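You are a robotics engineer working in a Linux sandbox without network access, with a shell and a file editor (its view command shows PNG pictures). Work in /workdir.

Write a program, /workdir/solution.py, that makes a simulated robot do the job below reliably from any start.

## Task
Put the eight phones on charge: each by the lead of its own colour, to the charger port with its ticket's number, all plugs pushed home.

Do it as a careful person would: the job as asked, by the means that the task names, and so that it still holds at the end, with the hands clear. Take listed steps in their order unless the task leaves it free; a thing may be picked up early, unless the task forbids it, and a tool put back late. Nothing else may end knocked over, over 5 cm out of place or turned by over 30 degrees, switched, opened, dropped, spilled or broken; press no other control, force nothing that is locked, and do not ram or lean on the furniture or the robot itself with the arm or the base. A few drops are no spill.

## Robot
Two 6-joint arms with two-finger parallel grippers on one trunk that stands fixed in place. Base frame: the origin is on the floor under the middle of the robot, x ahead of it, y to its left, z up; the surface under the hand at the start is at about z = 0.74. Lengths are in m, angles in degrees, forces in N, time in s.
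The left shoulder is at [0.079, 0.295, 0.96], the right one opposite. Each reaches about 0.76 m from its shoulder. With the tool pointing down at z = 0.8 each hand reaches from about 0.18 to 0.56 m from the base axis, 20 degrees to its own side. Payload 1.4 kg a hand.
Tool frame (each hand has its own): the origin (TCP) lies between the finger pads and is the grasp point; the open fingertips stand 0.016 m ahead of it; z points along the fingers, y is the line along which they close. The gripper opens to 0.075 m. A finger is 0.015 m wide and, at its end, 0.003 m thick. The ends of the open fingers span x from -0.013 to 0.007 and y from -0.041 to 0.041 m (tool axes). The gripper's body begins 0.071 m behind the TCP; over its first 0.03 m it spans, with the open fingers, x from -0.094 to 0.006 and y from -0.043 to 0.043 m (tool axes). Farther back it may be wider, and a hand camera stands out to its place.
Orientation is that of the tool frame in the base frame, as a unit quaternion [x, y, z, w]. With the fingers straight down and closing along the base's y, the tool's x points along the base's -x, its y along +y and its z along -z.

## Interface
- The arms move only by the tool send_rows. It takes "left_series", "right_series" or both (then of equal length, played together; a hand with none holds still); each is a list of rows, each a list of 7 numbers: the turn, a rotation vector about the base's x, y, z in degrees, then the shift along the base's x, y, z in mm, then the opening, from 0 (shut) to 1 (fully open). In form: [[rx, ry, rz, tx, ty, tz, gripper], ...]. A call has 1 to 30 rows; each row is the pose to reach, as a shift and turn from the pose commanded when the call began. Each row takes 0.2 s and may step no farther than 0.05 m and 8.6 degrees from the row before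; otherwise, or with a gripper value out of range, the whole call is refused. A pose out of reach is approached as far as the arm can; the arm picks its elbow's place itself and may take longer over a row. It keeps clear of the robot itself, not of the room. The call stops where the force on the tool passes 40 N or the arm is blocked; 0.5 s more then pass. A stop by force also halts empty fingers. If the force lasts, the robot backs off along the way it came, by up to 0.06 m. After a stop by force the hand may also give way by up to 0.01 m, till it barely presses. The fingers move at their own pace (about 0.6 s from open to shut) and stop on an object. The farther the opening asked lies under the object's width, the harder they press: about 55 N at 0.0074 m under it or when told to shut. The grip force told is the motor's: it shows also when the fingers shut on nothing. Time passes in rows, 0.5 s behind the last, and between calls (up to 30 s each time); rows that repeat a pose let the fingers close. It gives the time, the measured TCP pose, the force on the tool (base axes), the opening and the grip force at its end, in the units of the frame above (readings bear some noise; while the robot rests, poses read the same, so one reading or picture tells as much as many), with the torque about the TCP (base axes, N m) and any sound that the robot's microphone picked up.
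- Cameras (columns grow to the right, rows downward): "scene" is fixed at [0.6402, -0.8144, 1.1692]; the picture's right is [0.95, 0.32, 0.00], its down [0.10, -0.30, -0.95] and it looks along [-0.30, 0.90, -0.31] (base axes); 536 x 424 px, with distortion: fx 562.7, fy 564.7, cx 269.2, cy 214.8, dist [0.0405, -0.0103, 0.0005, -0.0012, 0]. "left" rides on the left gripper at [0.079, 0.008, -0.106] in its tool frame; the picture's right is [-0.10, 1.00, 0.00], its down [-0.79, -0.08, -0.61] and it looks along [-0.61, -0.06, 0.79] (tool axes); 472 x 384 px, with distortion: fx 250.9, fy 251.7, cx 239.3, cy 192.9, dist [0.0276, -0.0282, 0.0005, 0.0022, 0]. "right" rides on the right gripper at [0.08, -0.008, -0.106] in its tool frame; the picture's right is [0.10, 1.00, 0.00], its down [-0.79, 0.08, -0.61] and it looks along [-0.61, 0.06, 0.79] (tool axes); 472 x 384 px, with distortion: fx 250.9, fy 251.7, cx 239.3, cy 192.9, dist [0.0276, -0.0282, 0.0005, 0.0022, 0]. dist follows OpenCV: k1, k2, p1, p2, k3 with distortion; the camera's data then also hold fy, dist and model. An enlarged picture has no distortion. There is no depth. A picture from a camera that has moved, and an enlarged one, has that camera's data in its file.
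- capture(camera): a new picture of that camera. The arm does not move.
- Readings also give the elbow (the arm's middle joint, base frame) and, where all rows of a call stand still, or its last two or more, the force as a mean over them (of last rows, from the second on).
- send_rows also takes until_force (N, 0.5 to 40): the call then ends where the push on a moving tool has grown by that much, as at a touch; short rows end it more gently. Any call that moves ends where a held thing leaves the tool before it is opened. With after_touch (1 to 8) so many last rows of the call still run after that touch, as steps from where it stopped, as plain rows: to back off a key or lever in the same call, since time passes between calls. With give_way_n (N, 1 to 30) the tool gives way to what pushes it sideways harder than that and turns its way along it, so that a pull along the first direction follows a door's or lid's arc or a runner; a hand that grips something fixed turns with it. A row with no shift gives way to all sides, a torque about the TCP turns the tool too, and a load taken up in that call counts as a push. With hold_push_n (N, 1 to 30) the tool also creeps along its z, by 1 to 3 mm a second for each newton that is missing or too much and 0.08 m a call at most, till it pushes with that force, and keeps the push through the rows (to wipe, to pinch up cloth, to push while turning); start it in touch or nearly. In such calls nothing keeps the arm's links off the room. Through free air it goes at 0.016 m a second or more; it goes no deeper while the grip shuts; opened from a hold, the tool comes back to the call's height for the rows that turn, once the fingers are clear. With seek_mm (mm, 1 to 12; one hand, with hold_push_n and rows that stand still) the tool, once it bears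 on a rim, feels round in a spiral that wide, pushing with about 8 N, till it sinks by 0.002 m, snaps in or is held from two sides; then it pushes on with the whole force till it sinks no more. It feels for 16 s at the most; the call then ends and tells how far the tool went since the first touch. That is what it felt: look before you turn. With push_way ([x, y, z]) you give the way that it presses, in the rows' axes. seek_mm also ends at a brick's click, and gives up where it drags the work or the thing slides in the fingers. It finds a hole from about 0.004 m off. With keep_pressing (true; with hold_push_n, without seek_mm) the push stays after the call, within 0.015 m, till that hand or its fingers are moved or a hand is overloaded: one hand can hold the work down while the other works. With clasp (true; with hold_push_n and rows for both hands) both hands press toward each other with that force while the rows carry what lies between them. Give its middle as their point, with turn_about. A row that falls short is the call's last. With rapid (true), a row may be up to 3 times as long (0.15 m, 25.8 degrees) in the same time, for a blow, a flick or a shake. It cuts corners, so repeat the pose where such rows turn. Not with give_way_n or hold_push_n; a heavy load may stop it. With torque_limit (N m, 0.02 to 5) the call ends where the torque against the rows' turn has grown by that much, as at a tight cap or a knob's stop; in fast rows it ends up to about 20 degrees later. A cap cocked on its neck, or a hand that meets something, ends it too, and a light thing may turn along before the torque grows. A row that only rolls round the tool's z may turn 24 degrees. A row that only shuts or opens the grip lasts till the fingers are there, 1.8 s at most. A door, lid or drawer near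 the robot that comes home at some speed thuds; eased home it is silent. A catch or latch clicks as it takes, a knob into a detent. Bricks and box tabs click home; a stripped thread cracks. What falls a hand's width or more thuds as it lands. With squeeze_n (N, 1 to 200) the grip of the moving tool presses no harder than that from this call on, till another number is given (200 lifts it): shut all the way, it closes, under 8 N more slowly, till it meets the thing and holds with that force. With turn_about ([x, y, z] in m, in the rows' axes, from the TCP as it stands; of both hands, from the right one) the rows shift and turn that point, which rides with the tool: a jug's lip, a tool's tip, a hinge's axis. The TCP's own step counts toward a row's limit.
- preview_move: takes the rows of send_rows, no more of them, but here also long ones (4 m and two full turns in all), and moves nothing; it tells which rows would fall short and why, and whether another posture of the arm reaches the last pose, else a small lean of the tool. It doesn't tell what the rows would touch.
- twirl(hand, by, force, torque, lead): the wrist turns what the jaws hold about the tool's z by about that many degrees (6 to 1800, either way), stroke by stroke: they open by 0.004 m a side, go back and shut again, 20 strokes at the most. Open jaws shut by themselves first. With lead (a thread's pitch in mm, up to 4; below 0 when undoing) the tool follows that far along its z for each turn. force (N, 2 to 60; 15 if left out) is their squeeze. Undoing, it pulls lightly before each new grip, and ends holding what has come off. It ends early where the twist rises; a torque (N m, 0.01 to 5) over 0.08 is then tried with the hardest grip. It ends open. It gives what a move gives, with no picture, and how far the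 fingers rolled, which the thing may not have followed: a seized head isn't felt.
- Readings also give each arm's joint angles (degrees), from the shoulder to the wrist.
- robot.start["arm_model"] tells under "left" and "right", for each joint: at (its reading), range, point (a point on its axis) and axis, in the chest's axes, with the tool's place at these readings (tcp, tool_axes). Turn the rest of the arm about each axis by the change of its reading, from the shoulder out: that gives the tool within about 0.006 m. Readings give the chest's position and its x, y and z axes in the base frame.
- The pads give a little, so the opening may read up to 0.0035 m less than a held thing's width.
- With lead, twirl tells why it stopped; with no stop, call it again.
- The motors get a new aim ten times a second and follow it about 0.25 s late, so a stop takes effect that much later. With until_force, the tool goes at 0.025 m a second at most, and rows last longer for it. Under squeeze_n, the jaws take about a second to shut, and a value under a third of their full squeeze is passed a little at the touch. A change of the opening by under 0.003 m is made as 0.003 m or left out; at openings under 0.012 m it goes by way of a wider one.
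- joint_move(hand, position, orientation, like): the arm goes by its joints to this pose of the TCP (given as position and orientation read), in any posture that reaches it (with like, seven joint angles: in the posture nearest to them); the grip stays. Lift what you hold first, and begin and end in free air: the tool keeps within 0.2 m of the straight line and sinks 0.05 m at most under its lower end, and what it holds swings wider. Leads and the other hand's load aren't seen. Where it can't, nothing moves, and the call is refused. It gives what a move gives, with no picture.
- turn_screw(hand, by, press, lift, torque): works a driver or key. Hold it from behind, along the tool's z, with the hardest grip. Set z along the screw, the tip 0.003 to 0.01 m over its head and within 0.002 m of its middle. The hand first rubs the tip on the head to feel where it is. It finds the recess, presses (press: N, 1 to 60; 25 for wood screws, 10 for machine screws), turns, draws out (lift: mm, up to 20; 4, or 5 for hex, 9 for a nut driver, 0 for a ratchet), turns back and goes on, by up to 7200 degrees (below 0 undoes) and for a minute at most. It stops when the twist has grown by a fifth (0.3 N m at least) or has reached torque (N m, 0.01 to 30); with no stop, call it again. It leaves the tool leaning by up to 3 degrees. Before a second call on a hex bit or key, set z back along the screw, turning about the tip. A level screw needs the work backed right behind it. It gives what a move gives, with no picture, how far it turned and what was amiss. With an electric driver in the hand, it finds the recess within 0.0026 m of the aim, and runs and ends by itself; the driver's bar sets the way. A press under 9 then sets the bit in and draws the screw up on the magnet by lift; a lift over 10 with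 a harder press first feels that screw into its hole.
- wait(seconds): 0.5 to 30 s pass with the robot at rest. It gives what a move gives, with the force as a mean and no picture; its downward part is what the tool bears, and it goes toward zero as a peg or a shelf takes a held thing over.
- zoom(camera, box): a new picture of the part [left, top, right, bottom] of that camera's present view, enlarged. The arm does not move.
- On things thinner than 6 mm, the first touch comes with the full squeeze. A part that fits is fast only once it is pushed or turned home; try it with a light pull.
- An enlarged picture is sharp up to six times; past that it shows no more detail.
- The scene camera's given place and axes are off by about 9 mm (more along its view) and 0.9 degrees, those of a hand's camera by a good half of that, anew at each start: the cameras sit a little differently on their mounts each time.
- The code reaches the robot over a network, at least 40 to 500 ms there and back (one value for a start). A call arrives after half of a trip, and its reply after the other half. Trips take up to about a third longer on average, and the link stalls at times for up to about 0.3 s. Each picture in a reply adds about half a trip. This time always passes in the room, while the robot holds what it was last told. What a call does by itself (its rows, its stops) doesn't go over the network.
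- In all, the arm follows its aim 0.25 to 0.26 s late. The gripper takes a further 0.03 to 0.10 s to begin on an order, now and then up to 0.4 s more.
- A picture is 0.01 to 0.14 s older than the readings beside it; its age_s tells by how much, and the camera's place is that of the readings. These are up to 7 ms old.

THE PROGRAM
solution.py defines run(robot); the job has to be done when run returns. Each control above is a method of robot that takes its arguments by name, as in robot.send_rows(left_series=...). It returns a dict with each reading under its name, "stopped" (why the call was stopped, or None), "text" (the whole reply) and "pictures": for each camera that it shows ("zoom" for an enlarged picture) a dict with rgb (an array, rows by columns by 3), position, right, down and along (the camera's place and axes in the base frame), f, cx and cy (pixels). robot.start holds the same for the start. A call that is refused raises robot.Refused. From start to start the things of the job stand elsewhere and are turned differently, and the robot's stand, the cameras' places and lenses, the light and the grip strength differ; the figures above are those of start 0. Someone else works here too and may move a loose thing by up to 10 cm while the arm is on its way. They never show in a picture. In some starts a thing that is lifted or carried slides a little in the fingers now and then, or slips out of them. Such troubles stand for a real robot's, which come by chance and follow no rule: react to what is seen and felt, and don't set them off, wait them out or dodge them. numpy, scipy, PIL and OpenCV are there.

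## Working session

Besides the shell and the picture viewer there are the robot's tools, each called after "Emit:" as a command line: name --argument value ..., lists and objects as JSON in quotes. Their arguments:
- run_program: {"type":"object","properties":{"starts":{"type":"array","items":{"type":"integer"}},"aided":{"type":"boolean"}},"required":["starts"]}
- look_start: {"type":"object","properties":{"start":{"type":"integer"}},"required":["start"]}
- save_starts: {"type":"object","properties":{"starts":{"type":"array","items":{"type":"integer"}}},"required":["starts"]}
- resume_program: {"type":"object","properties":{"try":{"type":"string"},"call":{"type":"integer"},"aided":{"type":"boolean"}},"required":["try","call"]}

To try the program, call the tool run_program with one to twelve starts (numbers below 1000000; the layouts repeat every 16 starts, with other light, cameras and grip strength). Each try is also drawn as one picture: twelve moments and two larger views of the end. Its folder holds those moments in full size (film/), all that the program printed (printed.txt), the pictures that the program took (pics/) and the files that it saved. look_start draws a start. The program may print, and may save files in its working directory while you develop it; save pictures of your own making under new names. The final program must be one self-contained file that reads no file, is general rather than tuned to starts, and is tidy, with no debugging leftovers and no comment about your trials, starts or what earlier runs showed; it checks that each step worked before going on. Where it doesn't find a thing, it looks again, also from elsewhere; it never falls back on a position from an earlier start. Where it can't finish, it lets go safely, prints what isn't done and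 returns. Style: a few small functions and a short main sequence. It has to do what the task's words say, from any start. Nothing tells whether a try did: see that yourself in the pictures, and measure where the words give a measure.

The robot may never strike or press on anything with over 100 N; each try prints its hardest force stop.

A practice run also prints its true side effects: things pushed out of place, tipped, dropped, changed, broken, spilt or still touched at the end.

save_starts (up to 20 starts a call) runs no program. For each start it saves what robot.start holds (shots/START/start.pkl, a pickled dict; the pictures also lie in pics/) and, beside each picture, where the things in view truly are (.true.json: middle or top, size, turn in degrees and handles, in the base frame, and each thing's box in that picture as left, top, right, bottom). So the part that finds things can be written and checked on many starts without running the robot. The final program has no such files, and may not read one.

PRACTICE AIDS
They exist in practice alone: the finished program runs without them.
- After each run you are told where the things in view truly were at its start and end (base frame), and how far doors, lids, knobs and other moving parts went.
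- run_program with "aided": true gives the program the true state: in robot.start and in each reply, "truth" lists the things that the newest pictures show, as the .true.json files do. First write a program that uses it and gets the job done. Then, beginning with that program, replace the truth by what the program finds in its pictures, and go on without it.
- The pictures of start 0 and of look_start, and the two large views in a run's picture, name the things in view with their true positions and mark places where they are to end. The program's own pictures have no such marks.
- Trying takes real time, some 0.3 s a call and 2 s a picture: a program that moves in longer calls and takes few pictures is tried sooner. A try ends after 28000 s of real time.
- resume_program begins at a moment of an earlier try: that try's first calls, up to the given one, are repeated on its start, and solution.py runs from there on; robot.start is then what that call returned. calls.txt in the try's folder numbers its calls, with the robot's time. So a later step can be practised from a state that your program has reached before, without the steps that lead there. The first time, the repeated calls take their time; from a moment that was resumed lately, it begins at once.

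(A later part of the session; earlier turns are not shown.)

```bash
cd /workdir && sed -n 1,420p src/c_work.py
```

```text
# ---------------------------------------------------------------- getting ready

class Plug:
    """One end of a lead, and the mouth that it belongs in. Its lane is the line of the lead's port."""

    AIMS = np.array([[0, 0, 0], [0, 0, 0], [0, 0, -1], [0, 0, 0], [0, 0, 1], [0, 1, 0], [0, 0, 0], [0, -1, 0], [0, 0, -1]])

    def __init__(self, lead, shape, mouth, lane):
        self.lead, self.shape, self.mouth, self.lane, self.twin = lead, shape, mouth, lane, None
        self.place, self.home, self.in_mouth = shape.lying(-0.1, lane, 0), False, False
        self.sight, self.clutter, self.under = None, None, set()
        self.tries, self.moves, self.presses, self.bend, self.aims = 0, 0, 0, 0.0, cycle(self.AIMS * 0.0012)

    def __str__(self):
        return f"the {'charger' if self.shape is WIDE else 'phone'} end of the lead for phone {self.lead + 1} from the left"

    @property
    def loose(self):
        return not (self.home or self.in_mouth)

    def lined_up(self, depth, up=0.0):
        """Its pose in line with its mouth, with the body's front at a depth."""
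        return pose(shift=self.mouth + X * depth + Z * up)

    def middle(self, place=None):
        return carry(self.place if place is None else place, -X * self.shape.length / 2)


def take_turn(arm, arms):
    """Let go of what is held, and send the other arm out of the way."""
    for other in arms:
        other.let_go()
        if other is not arm and not other.parked:
            other.move(other.base() @ hand_pose([0.27, other.sign * 0.5, 0.97], 20 * DEG))
        other.parked = other is not arm


def look_from(arms, tip, pitch):
    """Take a picture with shut fingers at a place, by the arm on that side."""
    arm = arms[0] if carry(inverse(arms[0].base()), tip)[1] > 0 else arms[1]
    take_turn(arm, arms)
    arm.opening = 0
    while arm.solve(hand_pose(tip, pitch)) is None and pitch < 40 * DEG:
        pitch += 5 * DEG
    arm.move(hand_pose(tip, pitch))
    return arm, arm.look()


def get_ready(arms):
    """Find the rack with both arms, read it, and list the plugs by their ports from the left."""
    mats = []
    for arm in arms:
        take_turn(arm, arms)
        view = arm.find_rack()
        mat = view.flatten(grid(np.array([-0.07, view.place[1, 3], 0]), X * 0.002, Y * 0.002, 25, 60))
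        mats.append(np.median(mat, axis=(0, 1)) / label_white(view))
        for y in (0.12, 0.16, 0.08, 0.2):
            arm.move(hand_pose([-0.17, arm.sign * y, 0.07], 10 * DEG))
            if arm.find_fingers():
                break
        else:
            raise Trouble("the fingers weren't seen")
        arm.look()
    colours, ports = read_rack(arms)
    for arm in arms:
        arm.colours = np.vstack([colours, np.mean(mats, axis=0)])
    plugs = []
    for lead in ports.argsort():
        port = MARKS["port"][ports[lead]]
        wide, slim = Plug(lead, WIDE, port, port[1]), Plug(lead, SLIM, MARKS["socket"][lead], port[1])
        wide.twin, slim.twin = slim, wide
        plugs += [wide, slim]
    for y in (-0.2, 0, 0.2):
        arms[0].robot.tag = 'over'  #D
        survey(*look_from(arms, [-0.168, y, 0.16], 15 * DEG), plugs)
    return plugs


# ---------------------------------------------------------------- finding plugs

# Where the fingertips are held to look over the table: x, the way aside from the plug, and their lean.
OUTLOOKS = [(-0.168, 0, 15), (-0.21, 0, 0), (-0.168, 0.1, 15), (-0.168, -0.1, 15), (-0.08, 0, 10),
            (-0.2, 0.22, 5), (-0.2, -0.22, 5)]
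CORD = 0.27
TABLE_SPOTS = grid(np.array([-0.11, 0, 0.002]), X * 0.001, Y * 0.001, 100, 400)


def plug_mask(view, masks, plug, near):
    """Where a plug's colour shows: filled in under crossing cords, and without its seated twin."""
    mask, size = masks[plug.lead], view.pixel_size(near)
    others = cv2.dilate(masks.sum(0) - mask, disc(5)).clip(0, 1)
    mask = np.maximum(mask, others * cv2.morphologyEx(mask, cv2.MORPH_CLOSE, disc(min(int(0.011 / size), 70) | 1)))
    if not plug.twin.loose:
        parts = [view.project(carry(plug.twin.place, part)) for part in (plug.twin.shape.body, plug.twin.shape.boot)]
        mask = mask * (1 - cv2.dilate(paint(mask.shape, *parts), disc(min(int(0.002 / size), 20) + 3 | 1)))
    return mask


def note_layers(view, masks, plugs):
    """Note for some plugs which other leads lie across theirs, away from the ports."""
    cords, passing = {}, {}
    for plug in {plug.lead: plug for plug in plugs}.values():
        span = sum(np.linalg.norm(TABLE_SPOTS - end.middle(), axis=2) for end in (plug, plug.twin))
        cord = np.uint8((view.flatten(TABLE_SPOTS, masks[plug.lead]) > 0.5) & (span < CORD + 0.03))
        cord = cv2.morphologyEx(cord, cv2.MORPH_OPEN, disc(3))
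        by_port = (TABLE_SPOTS[..., 0] > -0.09) & (np.abs(TABLE_SPOTS[..., 1] - plug.lane) < 0.015)
        cords[plug.lead], passing[plug.lead] = cord * ~(by_port & plug.twin.home), bridged(cord)
    for plug in plugs:
        plug.under = {lead for lead in cords
                      if np.sum(cords[lead] * passing[plug.lead]) > np.sum(cords[plug.lead] * passing[lead]) + 8}


def survey(arm, view, plugs):
    """Note where the loose plugs in a picture of the table lie. Gives its colour masks."""
    masks = colour_masks(view, arm.white, arm.colours)
    near = [plug for plug in plugs if plug.loose and abs(plug.middle()[1] - view.place[1, 3]) < 0.22]
    for plug in {plug.lead: plug for plug in near}.values():
        ends = {end.shape: end for end in (plug, plug.twin) if end.loose}
        for score, shape, place in likely_plugs(view, plug_mask(view, masks, plug, plug.middle()), list(ends))[::-1]:
            if score > 0.62:
                ends[shape].place = place
    note_layers(view, masks, near)
    return masks


def note_clutter(view, masks, plug):
    """Note how full the table is, leaving out what would move with a plug."""
    layers = np.array([view.flatten(TABLE_SPOTS, mask) for mask in masks])
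    layers[plug.lead] *= np.linalg.norm(TABLE_SPOTS - carry(plug.place, -X * 0.04), axis=2) > 0.06
    if plug.twin.loose:
        layers[plug.lead] += np.linalg.norm(TABLE_SPOTS - plug.twin.middle(), axis=2) < 0.011
    plug.clutter = cv2.blur(np.maximum(layers.max(0), 0.1 * ~view.holds(view.project(TABLE_SPOTS))), (45, 33))


def see_closely(arm, plug, near, yaws, earlier=()):
    """From an enlarged picture: a loose plug's pose, the share of its outline seen, the sight, and whether
    it is crowded. If it doesn't lie flat, an earlier sight from elsewhere tells how it stands."""
    shape, middle = plug.shape, plug.middle(near)
    view = arm.zoom(middle, min(np.linalg.norm(arm.camera()[:3, 3] - middle) / 0.046, 5))
    masks, eye = colour_masks(view, arm.white, arm.colours), view.place[:3, 3]
    sight = view, plug_mask(view, masks, plug, middle)
    _, start = best_match(*sight, shape, eye + (middle - eye) * (eye[2] - 0.0045) / (eye[2] - middle[2]), yaws)
    upright = np.abs(start[2, :3])
    place, share = fit_plug([sight], shape, start, np.r_[DEG + upright * 10 * DEG, 0.0043 - upright * 0.004])
    if share < (0.85 if np.linalg.norm(plug.middle(place) - middle) < 0.006 else 0.95):
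        sights = [*earlier, sight]
        starts = [place, near] + (raised_poses(sights, shape, middle) if earlier else [])
        raised, fuller = best_fit(sights, shape, starts, np.r_[[12 * DEG] * 3, 0.006, 0.005, 0.005])
        flat = fit_plug(sights, shape, place, np.r_[[DEG] * 3, [0.0005] * 3])[1]
        if fuller > max(flat + 0.08, 0.6) and plug.middle(raised)[2] > 0.003:
            place, share = raised, fuller
    beside = [carry(place, grid(np.array([-0.017, side * (shape.width / 2 + 0.006), -0.002]), X * 0.0005, Y * 0.0005, 16, 8))
              for side in (-1, 1)]
    note_plug(plug, place); say('  see', arm.robot.tag, round(share, 2), sixv(gap(np.eye(4), place)), 'moved', mm(plug.middle(place) - middle))  #D
    return place, share, sight, max(view.flatten(spots, masks.sum(0)).mean() for spots in beside) > 0.1


def search(arms, plug, plugs):
    """Look over the table for a plug, first where it is thought to lie. Doubtful finds are enlarged."""
    guess, best = plug.middle(), 0.0
    for x, aside, pitch in OUTLOOKS:
        arms[0].robot.tag = 'table'  #D
        arm, view = look_from(arms, [x, np.clip(guess[1] + aside, -0.33, 0.33), 0.16], pitch * DEG)
        masks = survey(arm, view, plugs)
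        mask = plug_mask(view, masks, plug, guess)
        found = likely_plugs(view, mask, [end.shape for end in (plug, plug.twin) if end.loose])
        for score, _, place in [find for find in found if find[1] is plug.shape][:3]:
            note_plug(plug, place); say(' search', round(float(score), 2), sixv(gap(np.eye(4), place))); arm.robot.tag = 'check'  #D
            sight = view, mask
            if score < 0.8 or plug.tries:
                place, score, sight, _ = see_closely(arm, plug, place, ALL_ROUND)
            if score > best:
                best, chosen, plug.place, plug.sight = score, place, place, sight
                note_clutter(view, masks, plug)
            if best > 0.6:
                return
    if best < 0.4:
        plug.place = plug.shape.lying(-0.1, plug.lane, 0)
        raise Trouble("it wasn't found")
    plug.place = chosen


def see_held(arm, plug, held):
    """Find how a plug sits in the hand, and check that it still sits well."""
    tool = arm.true_pose()
    view = arm.zoom(carry(tool @ held, -X * 0.008), 5)
    sights = [(view, plug_mask(view, colour_masks(view, arm.white, arm.colours), plug, tool[:3, 3]))]
    doubt = np.r_[DEG, 5 * DEG, 0.7 * DEG, 0.003, 0.0005, 0.0015]
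    place, share = fit_plug(sights, plug.shape, tool @ held, doubt, tool)
    if share < 0.7:
        starts = [tool @ held @ pose(shift=X * slide) for slide in (-0.006, 0.006)] + [place]
        place, share = best_fit(sights, plug.shape, starts, doubt, tool)
    note_plug(plug, place); say('  held', round(share, 2), sixv(gap(tool @ held, place)), 'tip', mm(carry(inverse(place) @ tool, TIP)))  #D
    if share < 0.45 or arm.reading("width") < 0.008 or not -0.028 < carry(inverse(place) @ tool, TIP)[0] < -0.0125:
        raise Trouble("it sits badly in the fingers")
    return inverse(tool) @ place


def see_seated(view, masks, plug):
    """Note whether a plug is home, or sits badly in its mouth, or isn't there."""
    mask = plug_mask(view, masks, plug, plug.mouth)
    starts = [plug.lined_up(-0.001), plug.lined_up(-0.005)] + [plug.lined_up(-0.002) @ pose(Z * yaw * DEG) for yaw in (-12, 12)]
    fits = [fit_plug([(view, mask)], plug.shape, start, np.r_[DEG, DEG, 4 * DEG, 0.003, 0.001, 0.0002]) for start in starts]
    place, share = max(fits, key=lambda fit: fit[1] + 0.1 * (fit is fits[0]))
    body = paint(mask.shape, view.project(carry(place, plug.shape.body))) > 0
    there = mask[body].mean() > 0.35 and np.maximum(mask, masks.sum(0))[body].mean() > 0.7
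    # A taut cord may draw a latched plug a little aside, so one that was pressed again gets more slack.
    straight = place[0, 3] - plug.mouth[0] > -0.0016 - 0.0007 * plug.presses and abs(heading(place)) < (7 + 8 * plug.presses) * DEG
    plug.home = there and (straight if share > 0.6 else plug.home)
    plug.in_mouth = there and not plug.home
    note_plug(plug, place); say(' inspect', NAMES[plug.lead], 'W' if plug.shape is WIDE else 's', round(share, 2), 'home' if plug.home else 'LOOSE' if there else 'MISSING', sixv(gap(plug.lined_up(0), place)))  #D
    if there:
        plug.place = place


def inspect(arms, plugs):
    """Look at the mouths of some plugs from above."""
    for slot in range(0, 8, 2):
        near = [plug for plug in plugs if abs(plug.mouth[1] - ROW[slot] + 0.055) < SPACING]
        if near:
            arms[0].robot.tag = 'inspect'  #D
            arm, _ = look_from(arms, [-0.035, ROW[slot] - 0.055, 0.13], 15 * DEG)
        for plug in near:
            view = arm.zoom(plug.middle(plug.lined_up(0)), 4.5)
            see_seated(view, colour_masks(view, arm.white, arm.colours), plug)


# ---------------------------------------------------------------- the order of work

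def shuts_in(plug, other, y, margin=0.0):
    """Whether a plug's cord, once it is home, would fence in another plug that lies at y near the rack.

    From a port the cord runs straight out; to a phone it hangs in a loop that swings past the socket."""
    if plug.shape is SLIM:
        along = (y - plug.lane) * np.sign(plug.mouth[1] - plug.lane)
        return (other is not plug.twin) & (along > -0.015 - margin) & (along < abs(plug.mouth[1] - plug.lane) + 0.035 + margin)
    if other is plug.twin:
        return np.abs(y - plug.lane) < 0.028 + margin
    return (y - plug.lane) * np.sign(other.lane - plug.lane) < 0.022 + margin


def fenced_in(plug, plugs):
    return [other for other in plugs if other is not plug and other.loose and shuts_in(plug, other, other.middle()[1])]


def to_clear(plug, plugs):
    """The plugs to draw back from the rack before this one goes home."""
    return [other for other in fenced_in(plug, plugs) if plug.loose and other.middle()[0] > -0.095 and other.moves < 4]


def burden(plug, plugs):
    """How much speaks against putting a plug home now."""
    others = [other for other in plugs if other.lead != plug.lead and not other.home]
    covered = any(other.lead in plug.under for other in others)
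    if plug.shape is WIDE:
        hindrance = 0.1 + 0.5 * len(fenced_in(plug, others)) + 0.5 * len(to_clear(plug, others))
    else:
        ports = [other for other in others if other.shape is WIDE and shuts_in(plug, other, other.lane, 0.025)]
        hindrance = 3 * len(ports) + len(to_clear(plug, others))
    return plug.loose * (hindrance + 1.5 * covered) + 0.3 * plug.tries


def next_step(plugs):
    """The plug to take next, and whether it is only to be moved out of the way."""
    due = [plug for plug in plugs if not plug.home and plug.tries < 16 and (plug.shape is WIDE or plug.twin.home)]
    if not due:
        return None, False
    plug = min(due, key=lambda plug: burden(plug, plugs))
    in_way = to_clear(plug, plugs)
    PLAN[:] = [name(plug), round(float(burden(plug, plugs)), 1)]  #D
    return (in_way[0], True) if in_way else (plug, False)


# ---------------------------------------------------------------- taking and laying a plug

# A grip: how far the fingers lean forward, whether the hand is turned about, and how far behind the
# front of the plug's body they take it. For plugging in they have to lean about as in the direct one,
# against the plug; the other grips serve to lay it where it can be taken so.
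Grip = namedtuple("Grip", "pitch turn behind")
DIRECT = Grip(30 * DEG, 0.0, 0.019)
FORWARD = [DIRECT] + [Grip(pitch * DEG, 0.0, 0.018) for pitch in (20, 10, 0)]
BY_CORD = [Grip(30 * DEG, 0.0, 0.042), Grip(30 * DEG, 0.0, 0.055)]
BACKWARD = [Grip(pitch * DEG, np.pi, 0.008) for pitch in (0, 15, 30)]


def grip_pose(place, grip, height):
    """The hand over a plug, with its fingertips at a height."""
    return hand_pose(np.r_[carry(place, -X * grip.behind)[:2], height], grip.pitch, heading(place) + grip.turn)


def underside(plug, grip):
    """How high a plug's underside is where a grip takes it."""
    half = np.abs(plug.place[2, 1:3]) @ [plug.shape.width, plug.shape.height] / 2
    return max(carry(plug.place, -X * grip.behind)[2] - half, 0.0)


def reaches(arm, place, grip):
    """Whether an arm can take or lay a plug there, with its camera off the rack and off the robot."""
    if grip.pitch > 19 * DEG and abs(wrapped(heading(place) + grip.turn)) > 105 * DEG:
        return False
    joints = arm.solve(grip_pose(place, grip, 0))
    return (joints is not None and (arm.chain(joints)[0] @ arm.mount)[0, 3] > 0.2
            and arm.solve(grip_pose(place, grip, 0.1)) is not None)


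def opening_for(plug, grip, crowded):
    return 0.014 if grip in BY_CORD else plug.shape.width + (0.007 if crowded else 0.012)


def in_the_way(tool, opening, plugs):
    """How many points of the rack and of seated plugs lie where the open fingers would be."""
    edges = [np.array([x, 0, z]) + np.outer(np.arange(-66, 67), Y * 0.005) for x, z in ((0, 0.038), (0.044, 0.064))]
    seated = [carry(plug.place, np.vstack([plug.shape.body, plug.shape.boot])) for plug in plugs if plug.home]
    ahead, aside, up = (TIP - carry(inverse(tool), np.vstack(edges + seated))).T
    front = np.interp(up, [0, 0.043, 0.065], [0.01, 0.043, 0.09])
    return np.sum((up > -0.002) & (ahead > -0.002) & (ahead < front) & (np.abs(aside) < opening / 2 + 0.005 + 0.12 * up))


def choose_grip(arms, plug, plugs):
    """The best arm and grip to take a plug as it lies. One that stands on its nose needs steeper fingers."""
    side = carry(inverse(arms[0].base()), (plug.place[:3, 3] + plug.mouth) / 2)[1]
    arms = sorted(arms, key=lambda arm: (not reaches(arm, plug.lined_up(0.005), DIRECT), -arm.sign * side))
    forward = sorted(FORWARD, key=lambda grip: abs(grip.pitch + np.arcsin(-plug.place[2, 0]) - 33 * DEG))
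    grips = [DIRECT] if plug.in_mouth else forward[:1] + BY_CORD * (plug.tries % 4 < 3) + forward[1:] + BACKWARD
    fallback = None
    for grip, arm in product(grips, arms):
        if reaches(arm, plug.place, grip):
            count = in_the_way(grip_pose(plug.place, grip, underside(plug, grip)), opening_for(plug, grip, True), plugs)
            if not count:
                return arm, grip
            if fallback is None or count < fallback[0]:
                fallback = count, arm, grip
    if fallback is None:
        raise Trouble("it lies out of reach")
    return fallback[1:]


def refresh(arm, plug):
    """See from close by how a loose plug lies now. Gives its pose, the share seen and whether it is crowded."""
    arm.look()
    if plug.in_mouth:
        return plug.place, 1.0, True
    yaws = heading(plug.place) + np.arange(-20, 21, 5) * DEG
    place, share, _, crowded = see_closely(arm, plug, plug.place, yaws, [plug.sight])
    return place, share, crowded


def approach(arms, plug, plugs):
    """Hover over a plug with shut fingers, and once more if it turns out to need another grip."""
    arm, grip = choose_grip(arms, plug, plugs)
    for again in (True, False):
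        say(' grip', arm.side, round(grip.pitch / DEG), round(grip.turn / DEG), grip.behind)  #D
        take_turn(arm, arms)
        arm.opening = 0
        hover = plug.middle()[2] + 0.016 + max(grip.behind, DIRECT.behind) / 2
        arm.move(grip_pose(plug.place, grip, 0.1), grip_pose(plug.place, grip, hover))
        arm.robot.tag = 'hover'  #D
        place, share, crowded = refresh(arm, plug)
        if share < 0.38:
            raise Trouble("it has moved")
        plug.place = place
        if not again or (arm, grip) == choose_grip(arms, plug, plugs):
            return arm, grip, crowded
        arm, grip = choose_grip(arms, plug, plugs)


def grasp(arm, plug, grip, crowded, plugs):
    """Shut the fingers on a plug, and give its pose in the hand.

    They come down shut and open just over it, so that cords in the air are kept out from between them."""
    def over():
        return grip_pose(plug.place, grip, carry(plug.place, plug.shape.body)[:, 2].max() + 0.004)

    def down(clearance):
        return grip_pose(plug.place, grip, underside(plug, grip) + clearance)
    crowded = crowded != (plug.tries % 3 == 2) or in_the_way(down(0), opening_for(plug, grip, False), plugs) > 0
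    arm.move(over(), speed=0.012)
    arm.set_opening(opening_for(plug, grip, crowded))
    arm.robot.tag = 'low'  #D
    place, share, _ = refresh(arm, plug)
    if share > 0.6 and np.linalg.norm(gap(plug.place, place)[3:]) > 0.002:
        plug.place = place
        arm.move(over(), speed=0.008)
    low = down(0.0035 if crowded and grip not in BY_CORD and plug.loose else 0.0008)
    arm.move(low, speed=0.008, rest=2)
    say('  down', sixv(gap(low, arm.true_pose())), crowded)  #D
    arm.set_opening(0)
    say('  width', arm.reading("width"), arm.reading("grip_force"))  #D
    held = inverse(arm.true_pose()) @ plug.place
    return pose(Y * np.arctan2(-held[2, 0], held[0, 0]), held[:3, 3] * [1, 0, 1])


def holds(arm, width):
    return abs(arm.reading("width") + 0.0013 - width) < 0.0014


def resting_places(arm, plug, grip, sooner):
    """Poses to lay a plug down in, and the turn to each. Those come first that are empty, near,
    easy on its cord, and not fenced in by the plugs that may go home sooner."""
    window = np.s_[70:731:10, 50:151:10]
    spots, start = TABLE_SPOTS[window].reshape(-1, 3), plug.middle()
    paths = start[:2] + (spots[:, None, :2] - start[:2]) * np.array([[0.35], [0.7], [1], [1]]) - TABLE_SPOTS[0, 0, :2]
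    clutter = cv2.remap(plug.clutter, np.float32(paths * 1000), None, cv2.INTER_LINEAR).mean(1)
    unfit = 1.0 * plug.twin.home * (np.linalg.norm(spots - plug.twin.mouth, axis=1) > 0.23)
    for other in sooner:
        fenced = shuts_in(other, plug, spots[:, 1], 0.012)
        unfit = np.maximum(unfit, fenced * (0.25 * (spots[:, 0] > -0.105) + 0.05 * (other.shape is WIDE)))
    ahead, opened = carry(inverse(arm.base()), spots)[:, 0], 20 * DEG * np.sign(start[1] - plug.twin.middle()[1])
    options = []
    for yaw in [wrapped(heading(plug.place))] + list(np.arange(-90, 91, 15) * DEG) * (grip not in BY_CORD):
        bend = wrapped(yaw + grip.turn) - wrapped(heading(plug.place) + grip.turn)
        arc = 0.1 * np.array([np.sinc(bend / np.pi) - 1, np.sin(bend / 2) * np.sinc(bend / np.pi / 2), 0])
        easy = carry(pose(Z * heading(plug.place), plug.place[:3, 3]), arc - X * 0.038) + carry(pose(Z * yaw), X * 0.025)
        cost = (clutter + np.linalg.norm((spots - easy)[:, :2], axis=1) + 0.03 * abs(yaw - opened) + 0.02 * abs(bend)
                + 0.1 * (bend * plug.bend > 1) + unfit + (ahead - 0.13 * np.cos(yaw) < 0.212))
        options += [(cost[n], plug.shape.lying(*spots[n, :2], yaw) @ pose(shift=X * plug.shape.length / 2), bend)
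                    for n in cost.argsort()[:8]]
    return [option[1:] for option in sorted(options, key=lambda option: option[0])]
```

```bash
cd /workdir && sed -n 420,620p src/c_work.py; cat src/dbg.py src/x7.py mk.sh
```

```text
    return [option[1:] for option in sorted(options, key=lambda option: option[0])]


def tipped_over(arm, plug, place, grip):
    """The hand rolled so far that a plug held on its edge falls flat, with the wrist clear of the rack."""
    for roll in 43 * DEG * (-1) ** (plug.tries + plug.moves) * np.array([1, -1]):
        tool = shifted(place @ pose(X * roll) @ inverse(place) @ grip_pose(place, grip, 0.002), Z * 0.006)
        if carry(tool, -Z * 0.25)[0] < -0.08 and arm.solve(tool) is not None:
            return [tool]
    return []


def put_down(arm, arms, plug, grip, plugs, sooner):
    """Slide a held plug to a free spot from which it can be taken and plugged in. It is kept low,
    so that its cord can't wind round another."""
    fit = [other for other in arms if reaches(other, plug.lined_up(0.005), DIRECT)]
    for place, bend in resting_places(arm, plug, grip, sooner):
        if (not in_the_way(grip_pose(place, grip, 0), 0.03, plugs) and reaches(arm, place, grip)
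                and any(reaches(other, place, DIRECT) for other in fit)):
            break
    else:
        place, bend = plug.place, 0.0
    tool = arm.true_pose()
    tip = carry(tool, TIP)
    over = grip_pose(place, grip, tip[2] + 0.002)
    halfway = hand_pose((tip + carry(over, TIP)) / 2, grip.pitch, (hand_yaw(tool) + hand_yaw(over)) / 2)
    last = tipped_over(arm, plug, place, grip) if grip not in BY_CORD and holds(arm, plug.shape.height) else []
    say(' putdown', sixv(gap(np.eye(4), place)), len(last))  #D
    arm.move(halfway, over, *(last or [grip_pose(place, grip, 0.002)]), speed=0.012, rest=2)
    plug.place, plug.bend = place, bend


# ---------------------------------------------------------------- plugging in

STIFFNESS = np.array([250, 370, 350, 17, 13, 10])  # Of the joints, in N m per radian.


def bring(arm, plug, held):
    """Carry a held plug over the other leads to the front of its mouth. The ports lie too low to pass
    over loops, so the way to them leads along their lanes."""
    start, far = arm.true_pose() @ held, -plug.shape.tongue - 0.035
    clear = shifted(start, start[:3, 0] * -0.012 + Z * 0.008)
    lane = plug.lined_up(np.clip(clear[0, 3], -0.1, far) if plug.shape is WIDE else far, 0.03)
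    way = [clear, shifted(clear, Z * (lane[2, 3] - clear[2, 3])), lane, plug.lined_up(far, 0.02), plug.lined_up(far)]
    arm.move(*[place @ inverse(held) for place in way], speed=0.018)


def line_up(arm, plug, held, aside):
    """Bring the tongue right in front of its mouth, looking on the way."""
    arm.robot.tag = 'near'  #D
    for depth in (-0.012, -0.003):
        arm.move(shifted(plug.lined_up(depth - plug.shape.tongue), aside) @ inverse(held), speed=0.01)
        arm.look()
        say('  near', sixv(gap(plug.lined_up(0), arm.true_pose() @ held)))  #D


def lean(arm, aim, place, held, force):
    """Hold a plug at a place and push it along with a force, by bending the soft joints that much.

    Gives the pose now commanded, which the next call takes as its aim."""
    joints = arm.reach(place @ inverse(held))
    tool, axes, points = arm.chain(joints)
    front = tool @ held
    goal = arm.chain(joints + (np.cross(front[:3, 3] - points, front[:3, 0] * force) * axes).sum(1) / STIFFNESS)[0]
    arm.play([aim] + line(aim, goal, 0.008, 2 * DEG) + [goal] * 2)
    return goal


def push(arm, plug, held, aside):
    """Push ever harder till the plug snaps home, and ease off again. Gives whether it is home.

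    One that was seen all but home was latched already, so no snap is to be heard from it."""
    aim, seen_at = arm.chain(arm.joints)[0], plug.place[0, 3] - plug.mouth[0] if plug.in_mouth else -1.0
    arm.heard.discard("snap")
    try:
        for force in (0, 2, 5, 9, 13, 17, 20, 22, 24, 26):
            depth = max(np.interp(force, [0, 6, 20], [-plug.shape.tongue - 0.001, -0.0065, -0.003]), seen_at)
            aim = lean(arm, aim, shifted(plug.lined_up(depth), aside), held, force)
            miss, felt = (arm.true_pose() @ held)[:3, 3] - plug.mouth, arm.base()[:3, :3] @ arm.reading("mean force")
            say('  push', force, mm(miss), felt.round(1).tolist(), "snap" in arm.heard)  #D
            if "snap" in arm.heard or (np.abs(miss) > [0.02, 0.006, 0.009]).any():
                break
            aside = aside + felt * [0, 0.0005, 0.0002] * (force > 2)
    except Trouble:
        aim = arm.chain(arm.joints)[0]
    plug.presses = (plug.presses + 1) * ("snap" not in arm.heard and seen_at > -0.003)
    plug.home = "snap" in arm.heard or plug.presses > 0
    plug.in_mouth, plug.place = not plug.home, plug.lined_up(0 if plug.home else -0.005)
    lean(arm, aim, plug.place, held, 0)
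    return plug.home


def insert(arm, plug, held):
    """Put a held plug home. If it misses, draw back and try again, with the aim varied a little."""
    for _ in range(3):
        aside = next(plug.aims) * plug.loose
        if plug.loose:
            arm.robot.tag = 'far'  #D
            arm.look()
            held = see_held(arm, plug, held)
            line_up(arm, plug, held, aside)
        if push(arm, plug, held, aside):
            return
        arm.move(plug.lined_up(-plug.shape.tongue - 0.03) @ inverse(held), speed=0.008, rest=3)
        say('  pulled', mm((arm.true_pose() @ held)[:3, 3] - plug.mouth), arm.reading('force'))  #D
        plug.in_mouth = False


def fit_to_insert(arm, plug, grip, held):
    lean_in_hand = np.arcsin(held[2, 0]) - DIRECT.pitch
    return (grip in FORWARD and -6 * DEG < lean_in_hand < 13 * DEG and holds(arm, plug.shape.width)
            and reaches(arm, plug.lined_up(0.005), DIRECT))


def handle(arms, plug, only_move, plugs):
    """Take a plug and put it home. If it isn't to go in, or won't as it is held, lay it down anew."""
    arm, grip, crowded = approach(arms, plug, plugs)
    held = grasp(arm, plug, grip, crowded, plugs)
    try:
        if not only_move and fit_to_insert(arm, plug, grip, held):
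            if plug.loose:
                arm.robot.tag = 'shut'  #D
                held = see_held(arm, plug, held)
                bring(arm, plug, held)
            insert(arm, plug, held)
    finally:
        if plug.loose and (grip in BY_CORD or arm.reading("width") > 0.005):
            put_down(arm, arms, plug, grip, plugs, [other for other in plugs if only_move and other.loose and other is not plug])


def work_through(arms, plugs):
    """Put plugs home till all are, or till one is heard to pop out. Each step is planned anew
    after a look at the plug that it would take."""
    looked_at = []
    while not any("pop" in arm.heard for arm in arms):
        plug, only_move = next_step(plugs)
        if plug is None:
            return
        try:
            if plug not in looked_at:
                looked_at.append(plug)
                if len(looked_at) == 1: checkpoint(arms[0].robot, 'next', plugs=plugs)  #D
                say('PLUG', NAMES[plug.lead], 'wide' if plug.shape is WIDE else 'slim', plug.tries, 't', arms[0].robot.t, only_move, *PLAN)  #D
                if plug.in_mouth:
                    inspect(arms, [plug])
                if plug.loose:
                    search(arms, plug, plugs)
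                continue
            if plug is not looked_at[-1]: say('BACK', name(plug), only_move)  #D
            handle(arms, plug, only_move, plugs)
        except Trouble:
            say(' TROUBLE', sys.exc_info()[1])  #D
            pass
        looked_at = []
        plug.moves += only_move
        plug.tries += not (only_move or plug.home)


def retry(step, *arguments):
    """Do a step, and begin it anew if it doesn't work."""
    for _ in range(2):
        with suppress(Trouble):
            return step(*arguments)
    return step(*arguments)


def charge_all(arms, plugs):
    """Put all plugs home, look them over, and redo any that aren't."""
    for _ in range(12):
        work_through(arms, plugs)
        for arm in arms:
            arm.heard.clear()
        retry(inspect, arms, [plug for plug in plugs if not plug.loose])
        if next_step(plugs)[0] is None:
            return


def run(robot):
    arms = [Arm(robot, side) for side in ("left", "right")]
    robot.arms = arms  #D
    try:
        plugs = retry(get_ready, arms)
        note_colours(arms)  #D
        charge_all(arms, plugs)
        for plug in plugs:
            if not plug.home:
                print(f"Not done: {plug} isn't home.")
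        last_looks(arms, plugs)  #D
    except Trouble as trouble:
        print(f"Not done: the work had to stop ({trouble}).")
    with suppress(Trouble):
        retry(take_turn, None, arms)


# ---- development only
import pickle, sys, time
LOG = []
class Spy:
    def __init__(s, robot):
        s.r = robot; s.start = robot.start; s.Refused = robot.Refused; s.n = 0; s.arms = []; s.truth = None; s.tag = ''; s.t = 0
    def __getattr__(s, name):
        def call(**kw):
            o = getattr(s.r, name)(**kw); s.n += 1
            if o.get('truth'): s.truth = o['truth']
            s.t = o.get('time_s', s.t)
            if name in ('capture', 'zoom'):
                a = [a for a in s.arms if a.side == kw['camera']]
                p = dict(list(o['pictures'].values())[0], n=s.n, tag=s.tag, side=kw['camera'], box=kw.get('box'), truth=o.get('truth'))
                if a: p.update(place=a[0].camera(), tool=a[0].true_pose(), state=a[0].state.copy(), cov=a[0].cov.astype(np.float32), joints=a[0].joints, base=a[0].base(), width=a[0].opening)
                p['rgb'] = cv2.imencode('.png', p['rgb'])[1]
                p.pop('cov', None); p.pop('truth', None); LOG.append(p)
                if 'heard' in o['text']: say('   [%d] pic' % s.n, [l for l in o['text'].split('\n') if 'heard' in l])
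            else:
                extra = [l for l in o['text'].split('\n') if not l.startswith(('left_', 'right_', 'chest', 'time_s', 'left joints', 'right joints', 'stops so far'))]
                if extra and extra != ['heard: snap']: say('   [%d]' % s.n, extra)
            return o
        return call
def mm(v): return np.round(np.array(v) * 1000, 1).tolist()
def dg(v): return np.round(np.array(v) / DEG, 1).tolist()
def sixv(v): return f'{dg(v[:3])} {mm(v[3:])}'
NOTES = []
def say(*a): NOTES.append(' '.join(str(x) for x in a))
def dump():
    pickle.dump(LOG, open('log.pkl', 'wb')); open('notes.txt', 'w').write('\n'.join(NOTES) + '\n')
def guarded(main):
    def run(robot):
        import traceback
        try: main(Spy(robot))
        except Exception as e: say(traceback.format_exc()); print('EXC', repr(e)[:200])
        dump()
    return run
def checkpoint(robot, name, **things):
    keep = [(a.robot, a.lens, a.reply) for a in robot.arms]
    for a in robot.arms:
        a.robot = None; a.lens = dict(a.lens, rgb=np.zeros(a.lens['rgb'].shape[:2] + (0,), np.uint8)); a.reply = {k: v for k, v in a.reply.items() if k not in ('pictures', 'truth', 'arm_model')}
    SAVED[robot.n] = (name, pack(dict(things, arms=robot.arms)))
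    for a, k in zip(robot.arms, keep): a.robot, a.lens, a.reply = k
    open('notes.txt', 'w').write('\n'.join(NOTES) + '\n')
    pickle.dump(SAVED, open('saved.pkl', 'wb')); say('== checkpoint', robot.n, name)
SAVED = {}
def pack(x, seen=None):
    seen = set() if seen is None else seen
    if isinstance(x, cycle): return '@cycle'
    if isinstance(x, Shape): return ('@shape', x is WIDE)
    if isinstance(x, (list, tuple)): return type(x)(pack(v, seen) for v in x)
    if isinstance(x, dict): return {k: None if k in ('sight', 'clutter') else pack(v, seen) for k, v in x.items()}
    if isinstance(x, np.ndarray) and x.size > 5000: return x.astype(np.float16)
    if isinstance(x, View): return None
    if type(x).__name__ in globals() and hasattr(x, '__dict__'):
        if id(x) in seen: return ('@obj', type(x).__name__, id(x), None)
        seen.add(id(x)); return ('@obj', type(x).__name__, id(x), pack(x.__dict__, seen))
    return x
def unpack(x, seen):
    if isinstance(x, str) and x == '@cycle': return cycle(Plug.AIMS * 0.0012)
    if isinstance(x, tuple) and x and isinstance(x[0], str) and x[0] == '@shape': return WIDE if x[1] else SLIM
    if isinstance(x, tuple) and x and isinstance(x[0], str) and x[0] == '@obj':
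        if x[2] not in seen:
            o = seen[x[2]] = object.__new__(globals()[x[1]]); o.__dict__.update(unpack(x[3], seen))
        return seen[x[2]]
    if isinstance(x, (list, tuple)): return type(x)(unpack(v, seen) for v in x)
    if isinstance(x, dict): return {unpack(k, seen): unpack(v, seen) for k, v in x.items()}
    if isinstance(x, np.ndarray) and x.dtype == np.float16: return x.astype(float)
    if isinstance(x, set): return {unpack(v, seen) for v in x}
    return x
RESUME = None
def restore(robot):
    import base64, zlib
    n, things = pickle.loads(zlib.decompress(base64.b64decode(RESUME))); things = unpack(things, {})
    robot.n = n; robot.arms = things['arms']
    for a in robot.arms: a.robot = robot
    return things
NAMES = 'red yellow blue white green pink orange purple'.split()
PLAN = []
def name(p): return NAMES[p.lead][:3] + ('W' if p.shape is WIDE else 'S')
def note_plug(plug, place):
    if place is not None: LOG[-1].update(lead=plug.lead, plug=place, wide=plug.shape is WIDE)
def overview(arms):
    arms[0].robot.tag = 'over'
    for y in (0.17, -0.17): look_from(arms, [-0.168, y, 0.18], 15 * DEG)
def note_colours(arms):
    LOG.append(dict(tag='colours',n=-1,colours=arms[0].colours,white={a.side:a.white for a in arms},side=None,rgb=cv2.imencode('.png',np.zeros((2,2,3),np.uint8))[1]))
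def last_looks(arms, plugs):
    arms[0].robot.tag='end'
    for y in (0.15,-0.15): look_from(arms,[-0.14,y,0.17],20*DEG)
    print('tries',sum(p.tries for p in plugs),'moves',sum(p.moves for p in plugs))
def resumed(robot):
    S=restore(robot); arms,plugs=S['arms'],S['plugs']; note_colours(arms)
    charge_all(arms,plugs); print('not done:',[name(p) for p in plugs if not p.home]); last_looks(arms,plugs); take_turn(None,arms)
run=guarded(lambda robot, real=run: (resumed if RESUME else real)(robot))
#!/bin/sh
cat src/a_core.py src/b_plugs.py $(ls src/c_*.py 2>/dev/null) src/dbg.py "$@" > solution.py && python3 -c "import solution"
```

```bash
cd /workdir && cat off.py summ.py t.py res.py; ls; ls runs | tail -30; nproc; free -g
```

```text
import pickle,sys,numpy as np,cv2
exec(open('src/a_core.py').read()); exec(open('src/b_plugs.py').read()); exec(open('src/c_work.py').read()); exec(open('src/dbg.py').read())
class R: pass
def load(run):
    L=pickle.load(open(f'runs/{run}/log.pkl','rb'))
    for p in L: p['rgb']=cv2.imdecode(p['rgb'],1)
    return L
def fake(s):
    r=R(); r.start=pickle.load(open(f'shots/{s%16}/start.pkl','rb')); return r
def pnp(v):
    for reach,kinds in ((0.015,['label']),(0.005,MARKS),(0.002,MARKS),(0.002,MARKS)):
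        m=[(p,find_mark(v,k,p,reach)) for k in kinds for p in MARKS[k]]
        m=[(p,x) for p,x in m if x is not None]
        if len(m)<2: continue
        P,U=map(np.array,zip(*m)); T0=v.place
        s,c=refine(np.zeros(6),np.diag([.05,.05,.05,.02,.02,.02])**2,lambda s:(v.project(P,T0@pose(s[:3],s[3:]))-U).ravel()/0.2)
        v.place=T0@pose(s[:3],s[3:])
    return (P,U,c) if len(m)>=2 else None
def colours_of(L):
    c=[p for p in L if p['tag']=='colours'][0]; return c['colours'],c['white']
def draw(im,v,shape,P,col=(0,255,255),sc=1):
    for part in (shape.body,shape.boot):
        h=cv2.convexHull(np.round(((v.project(carry(P,part))+.5)*sc-.5)*16).astype(np.int32)); cv2.polylines(im,[h],True,col,1,cv2.LINE_AA,4)
def bgr(p,sc=1): return cv2.resize(p['rgb'][...,::-1].copy(),None,fx=sc,fy=sc,interpolation=cv2.INTER_CUBIC)
def sheet(ims,cols,out='v/a.png'):
    H=max(i.shape[0] for i in ims);W=max(i.shape[1] for i in ims)
    ims=[cv2.copyMakeBorder(i,0,H-i.shape[0],0,W-i.shape[1],0) for i in ims]
    while len(ims)%cols: ims.append(ims[0]*0)
    cv2.imwrite(out,np.vstack([np.hstack(ims[i:i+cols]) for i in range(0,len(ims),cols)]))
def show(run,tags,cols=4,crop=None,sc=1,sel=slice(None)):
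    ims=[]
    for p in load(run):
        if p['tag'] in tags and ('lead' in p or p['side']=='scene'):
            im=bgr(p)
            if 'lead' in p: draw(im,View(p,p['place']),WIDE if p['wide'] else SLIM,p['plug']); im=im[::-1,::-1].copy()
            if crop: im=im[crop[1]:crop[3],crop[0]:crop[2]].copy()
            if sc!=1: im=cv2.resize(im,None,fx=sc,fy=sc,interpolation=cv2.INTER_AREA if sc<1 else cv2.INTER_CUBIC)
            cv2.putText(im,f"{p['n']} {p['tag']}",(3,12),0,.45,(0,255,255)); ims.append(im)
    sheet(ims[sel],cols)
def tables(runs,sel=slice(None),tag='table',cols=4,sc=1,crop=(0,130,472,384),only=None):
    ims=[]
    for r in runs:
        P=[p for p in load(r) if p['tag']==tag and 'n' in p and (only is None or only(p))][sel]
        for p in P:
            im=bgr(p,sc)
            if 'lead' in p: draw(im,View(p,p['place']),WIDE if p['wide'] else SLIM,p['plug'],(255,255,0),sc)
            im=im[::-1,::-1][int(crop[1]*sc):int(crop[3]*sc),int(crop[0]*sc):int(crop[2]*sc)].copy()
            cv2.putText(im,f"{r[:3]}/{r[9:]} {p['n']} {NAMES[p['lead']] if 'lead' in p else ''}",(3,12),0,.45,(0,255,255)); ims.append(im)
    sheet(ims,cols)
def pics(items,cols=5,sc=0.8,crop=None):
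    ims=[];cache={}
    for r,ns in items:
        L=cache.setdefault(r,load(r))
        for p in L:
            if p.get('n') in ns:
                im=bgr(p,sc)
                if 'lead' in p: draw(im,View(p,p['place']),WIDE if p['wide'] else SLIM,p['plug'],(255,255,0),sc)
                if p['side']!='scene': im=im[::-1,::-1].copy()
                if crop: im=im[int(crop[1]*sc):int(crop[3]*sc),int(crop[0]*sc):int(crop[2]*sc)].copy()
                cv2.putText(im,f"{r[:3]}/{r[9:]} {p['n']} {p['tag']}",(3,12),0,.45,(0,255,255)); ims.append(im)
    sheet(ims,cols)
def zooms(r,tags,lo,hi): return [p['n'] for p in load(r) if p['tag'] in tags and p.get('box') and lo<=p['n']<hi]
def topdown(r,lo=0,hi=9999,cols=4,step=1,half=230,ns=None,sc=1):
    ims=[];last=-99
    for p in load(r):
        if p['tag'] in('table','over','end') and not p.get('box') and lo<=p['n']<hi and (p['n']>last+6 or p['tag']!='table') and (ns is None or p['n'] in ns):
            last=p['n']; v=View(p,p['place']); g=grid(np.array([-0.085,v.place[1,3],0.003]),-Y*0.001/sc,-X*0.001/sc,int(half*sc),int(110*sc))
            im=v.flatten(g)[...,::-1]; im=(im*min(255/np.percentile(im,99),2)).clip(0,255).astype(np.uint8).copy()
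            cv2.putText(im,f"{r[9:]} {p['n']} y{v.place[1,3]*1000:.0f}",(3,im.shape[0]-5),0,.45,(0,255,255)); ims.append(im)
    sheet(ims[::step],cols)
import sys,re
full='-f' in sys.argv
for r in [a for a in sys.argv[1:] if a!='-f']:
    print('##',r); cur=[]; out=[]; ins=[]; push=None
    def flush():
        global cur
        if cur: out.append(' '.join(cur))
        cur=[]
    for l in open(f'runs/{r}/notes.txt'):
        w=l.split()
        if not w: continue
        if w[0]!='push' and push: cur.append(push); push=None
        if w[0]!='inspect' and ins and w[0][0]!='[': flush(); out.append('INSPECT '+' '.join(ins)); ins=[]
        if w[0]=='==': ck=w[2]
        elif w[0]=='PLUG':
            nm=w[1][:3]+w[2][0].upper()
            if len(w)>6: nm=(f'{nm}>{w[7]}' if w[6]=='True' else nm)+(f':{w[8]}' if float(w[8])>0.15 else '')
            flush(); cur=[f'[{ck}]',nm]
        elif w[0]=='search': cur.append('S'+w[1][1:])
        elif w[0]=='see':
            mv=eval(l[l.index('moved')+6:]); d=(mv[0]**2+mv[1]**2)**.5
            cur.append(w[1][0].upper()+w[2].lstrip('0')+(f'~{d:.0f}' if d>(2 if w[1]=='low' else 5) else '')+(f'^{mv[2]:.0f}' if abs(mv[2])>2 else ''))
        elif w[0]=='grip': cur+= [] if w[2:]==['30','0','0.019'] else ['G'+'/'.join(w[2:])]
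        elif w[0]=='width': cur.append('w'+str(round(float(w[1])*1000,1)))
        elif w[0]=='held': cur.append('h'+w[1].lstrip('0'))
        elif w[0]=='push': push='P'+w[1]+('!' if w[-1]=='True' else l[l.index('['):l.index(']')+1].replace(' ',''))
        elif w[0]=='inspect':
            v=re.findall(r'\[.*?\]',l); a,b=eval(v[0]),eval(v[1])
            ins.append(f"{b[0]}" if w[4]=='home' and float(w[3])>0.5 else f"<{w[1][:3]}{w[2]} {w[4]} {w[3]} d{b[0]} y{a[2]}>")
        elif w[0]=='down':
            b=eval(re.findall(r'\[.*?\]',l)[1])
            if max(map(abs,b))>2.5: cur.append('dn'+str(b).replace(' ',''))
        elif w[0] in('near','pulled'): pass
        elif w[0]=='putdown': v=re.findall(r'\[.*?\]',l); b=eval(v[1]); cur.append(f'PUT({b[0]:.0f},{b[1]:.0f},{eval(v[0])[2]:.0f},r{w[-1]})')
        elif 'out of reach, approached' in l: cur.append(w[0]+'short')
        else: cur.append('<'+re.sub(r'TROUBLE |\(\w+ hand\)|; the comm.*','',l.strip())[:80]+'>')
    if push: cur.append(push)
    flush()
    if ins: out.append('INSPECT '+' '.join(ins))
    plain=re.compile(r'^\[\d+\] [\w:.]+( S[.\d]+)( C[.\d]+)? H[.\d]+(~\d+)? L[.\d]+(~\d)? w[.\d]+ h[.\d]+ h[.\d]+ P\d+!$')
    line=''
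    for c in out:
        if not full and plain.match(c): line+=' '+c.split()[1]
        elif not full and re.match(r'^\[\d+\] \S+ S[.\d]+$',c): line+=' ('+c.split()[1]+')'
        elif not full and 'COVERED' in c and len(c.split())==4: line+=' '+c.split()[1]+'<'+c.split()[3][:3]
        else:
            print((line+' ' if line else '')+c); line=''
    if line: print(line)
from off import *
import time,sys
ports=[1,2,0,5,3,4,7,6]
def mkplugs():
    plugs=[]
    for lead in np.argsort(ports):
        w,s=Plug(lead,WIDE,MARKS['port'][ports[lead]],ROW[ports[lead]]),Plug(lead,SLIM,MARKS['socket'][lead],ROW[ports[lead]]); w.twin,s.twin=s,w; plugs+=[w,s]
    return plugs
class A: pass
if __name__=='__main__':
  ims=[]
  for r in ['016_start16','016_start17','016_start18','016_start19','016_start20','016_start23','016_start25','016_start31']:
    L=load(r); C,W=colours_of(L); plugs=mkplugs()
    T=[p for p in L if p['tag']=='table' and not p.get('box')]
    # first picture of each wide's turn; earlier wides are home
    done=[]; row=[]
    for p in T:
        if 'lead' not in p or not p['wide'] or p['lead'] in done: continue
        a=A(); a.white=W[p['side']]; a.colours=C; v=View(p,p['place']); t=time.time(); survey(a,v,plugs); dt=time.time()-t
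        if len(done) in (1,2,3,5):
            g=grid(np.array([-0.085,v.place[1,3],0.003]),-Y*0.001,-X*0.001,230,95)
            im=v.flatten(g)[...,::-1]; im=(im*min(255/np.percentile(im,99),2)).clip(0,255).astype(np.uint8).copy()
            for q in plugs:
                if q.loose:
                    def px(P): return (int(230-(P[1]-v.place[1,3])*1000),int(95-(P[0]+0.085)*1000))
                    cv2.arrowedLine(im,px(carry(q.place,-X*0.026)),px(q.place[:3,3]),(0,0,0) if q.shape is WIDE else (255,255,0),1,tipLength=.3)
            u={NAMES[q.lead][:3]:[NAMES[l][:3] for l in q.under] for q in plugs if q.loose and q.under}
            cv2.putText(im,f"{r[9:]} {dt:.1f}s {u}".replace("'",""),(3,185),0,.42,(0,255,255)); ims.append(im)
        w=[q for q in plugs if q.lead==p['lead'] and q.shape is WIDE][0]; w.home=True; w.place=w.lined_up(0); done.append(p['lead'])
        if len(done)>5: break
  sheet(ims,4)
import sys,pickle,base64,zlib
S=pickle.load(open(f'runs/{sys.argv[1]}/saved.pkl','rb')); n=int(sys.argv[2])
open('solution.py','a').write('\nRESUME = %r\n'%base64.b64encode(zlib.compress(pickle.dumps((n,S[n][1])))))
ba.py
ba2.py
base.py
cal.pkl
ev_held.py
geo.py
kin.py
lay.py
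lm.py
m.py
mk.sh
mock.py
mont.py
off.py
pics
res.py
runs
shots
solution.py
src
src_012
src_014
src_016
src_017
start0
summ.py
t.py
t2.py
t3.py
v
007_start5
007_start9
008_start13
008_start5
009_start5
010_start5
011_start5
012_start5
013_start13
013_start5
014_start12
014_start8
014_start9
015_start9
016_start16
016_start17
016_start18
016_start19
016_start20
016_start23
016_start25
016_start31
017_start32
017_start33
017_start34
017_start35
017_start38
017_start39
017_start40
017_start41
2
               total        used        free      shared  buff/cache   available
Mem:               3           0           2           0           1           3
Swap:              0           0           0
```

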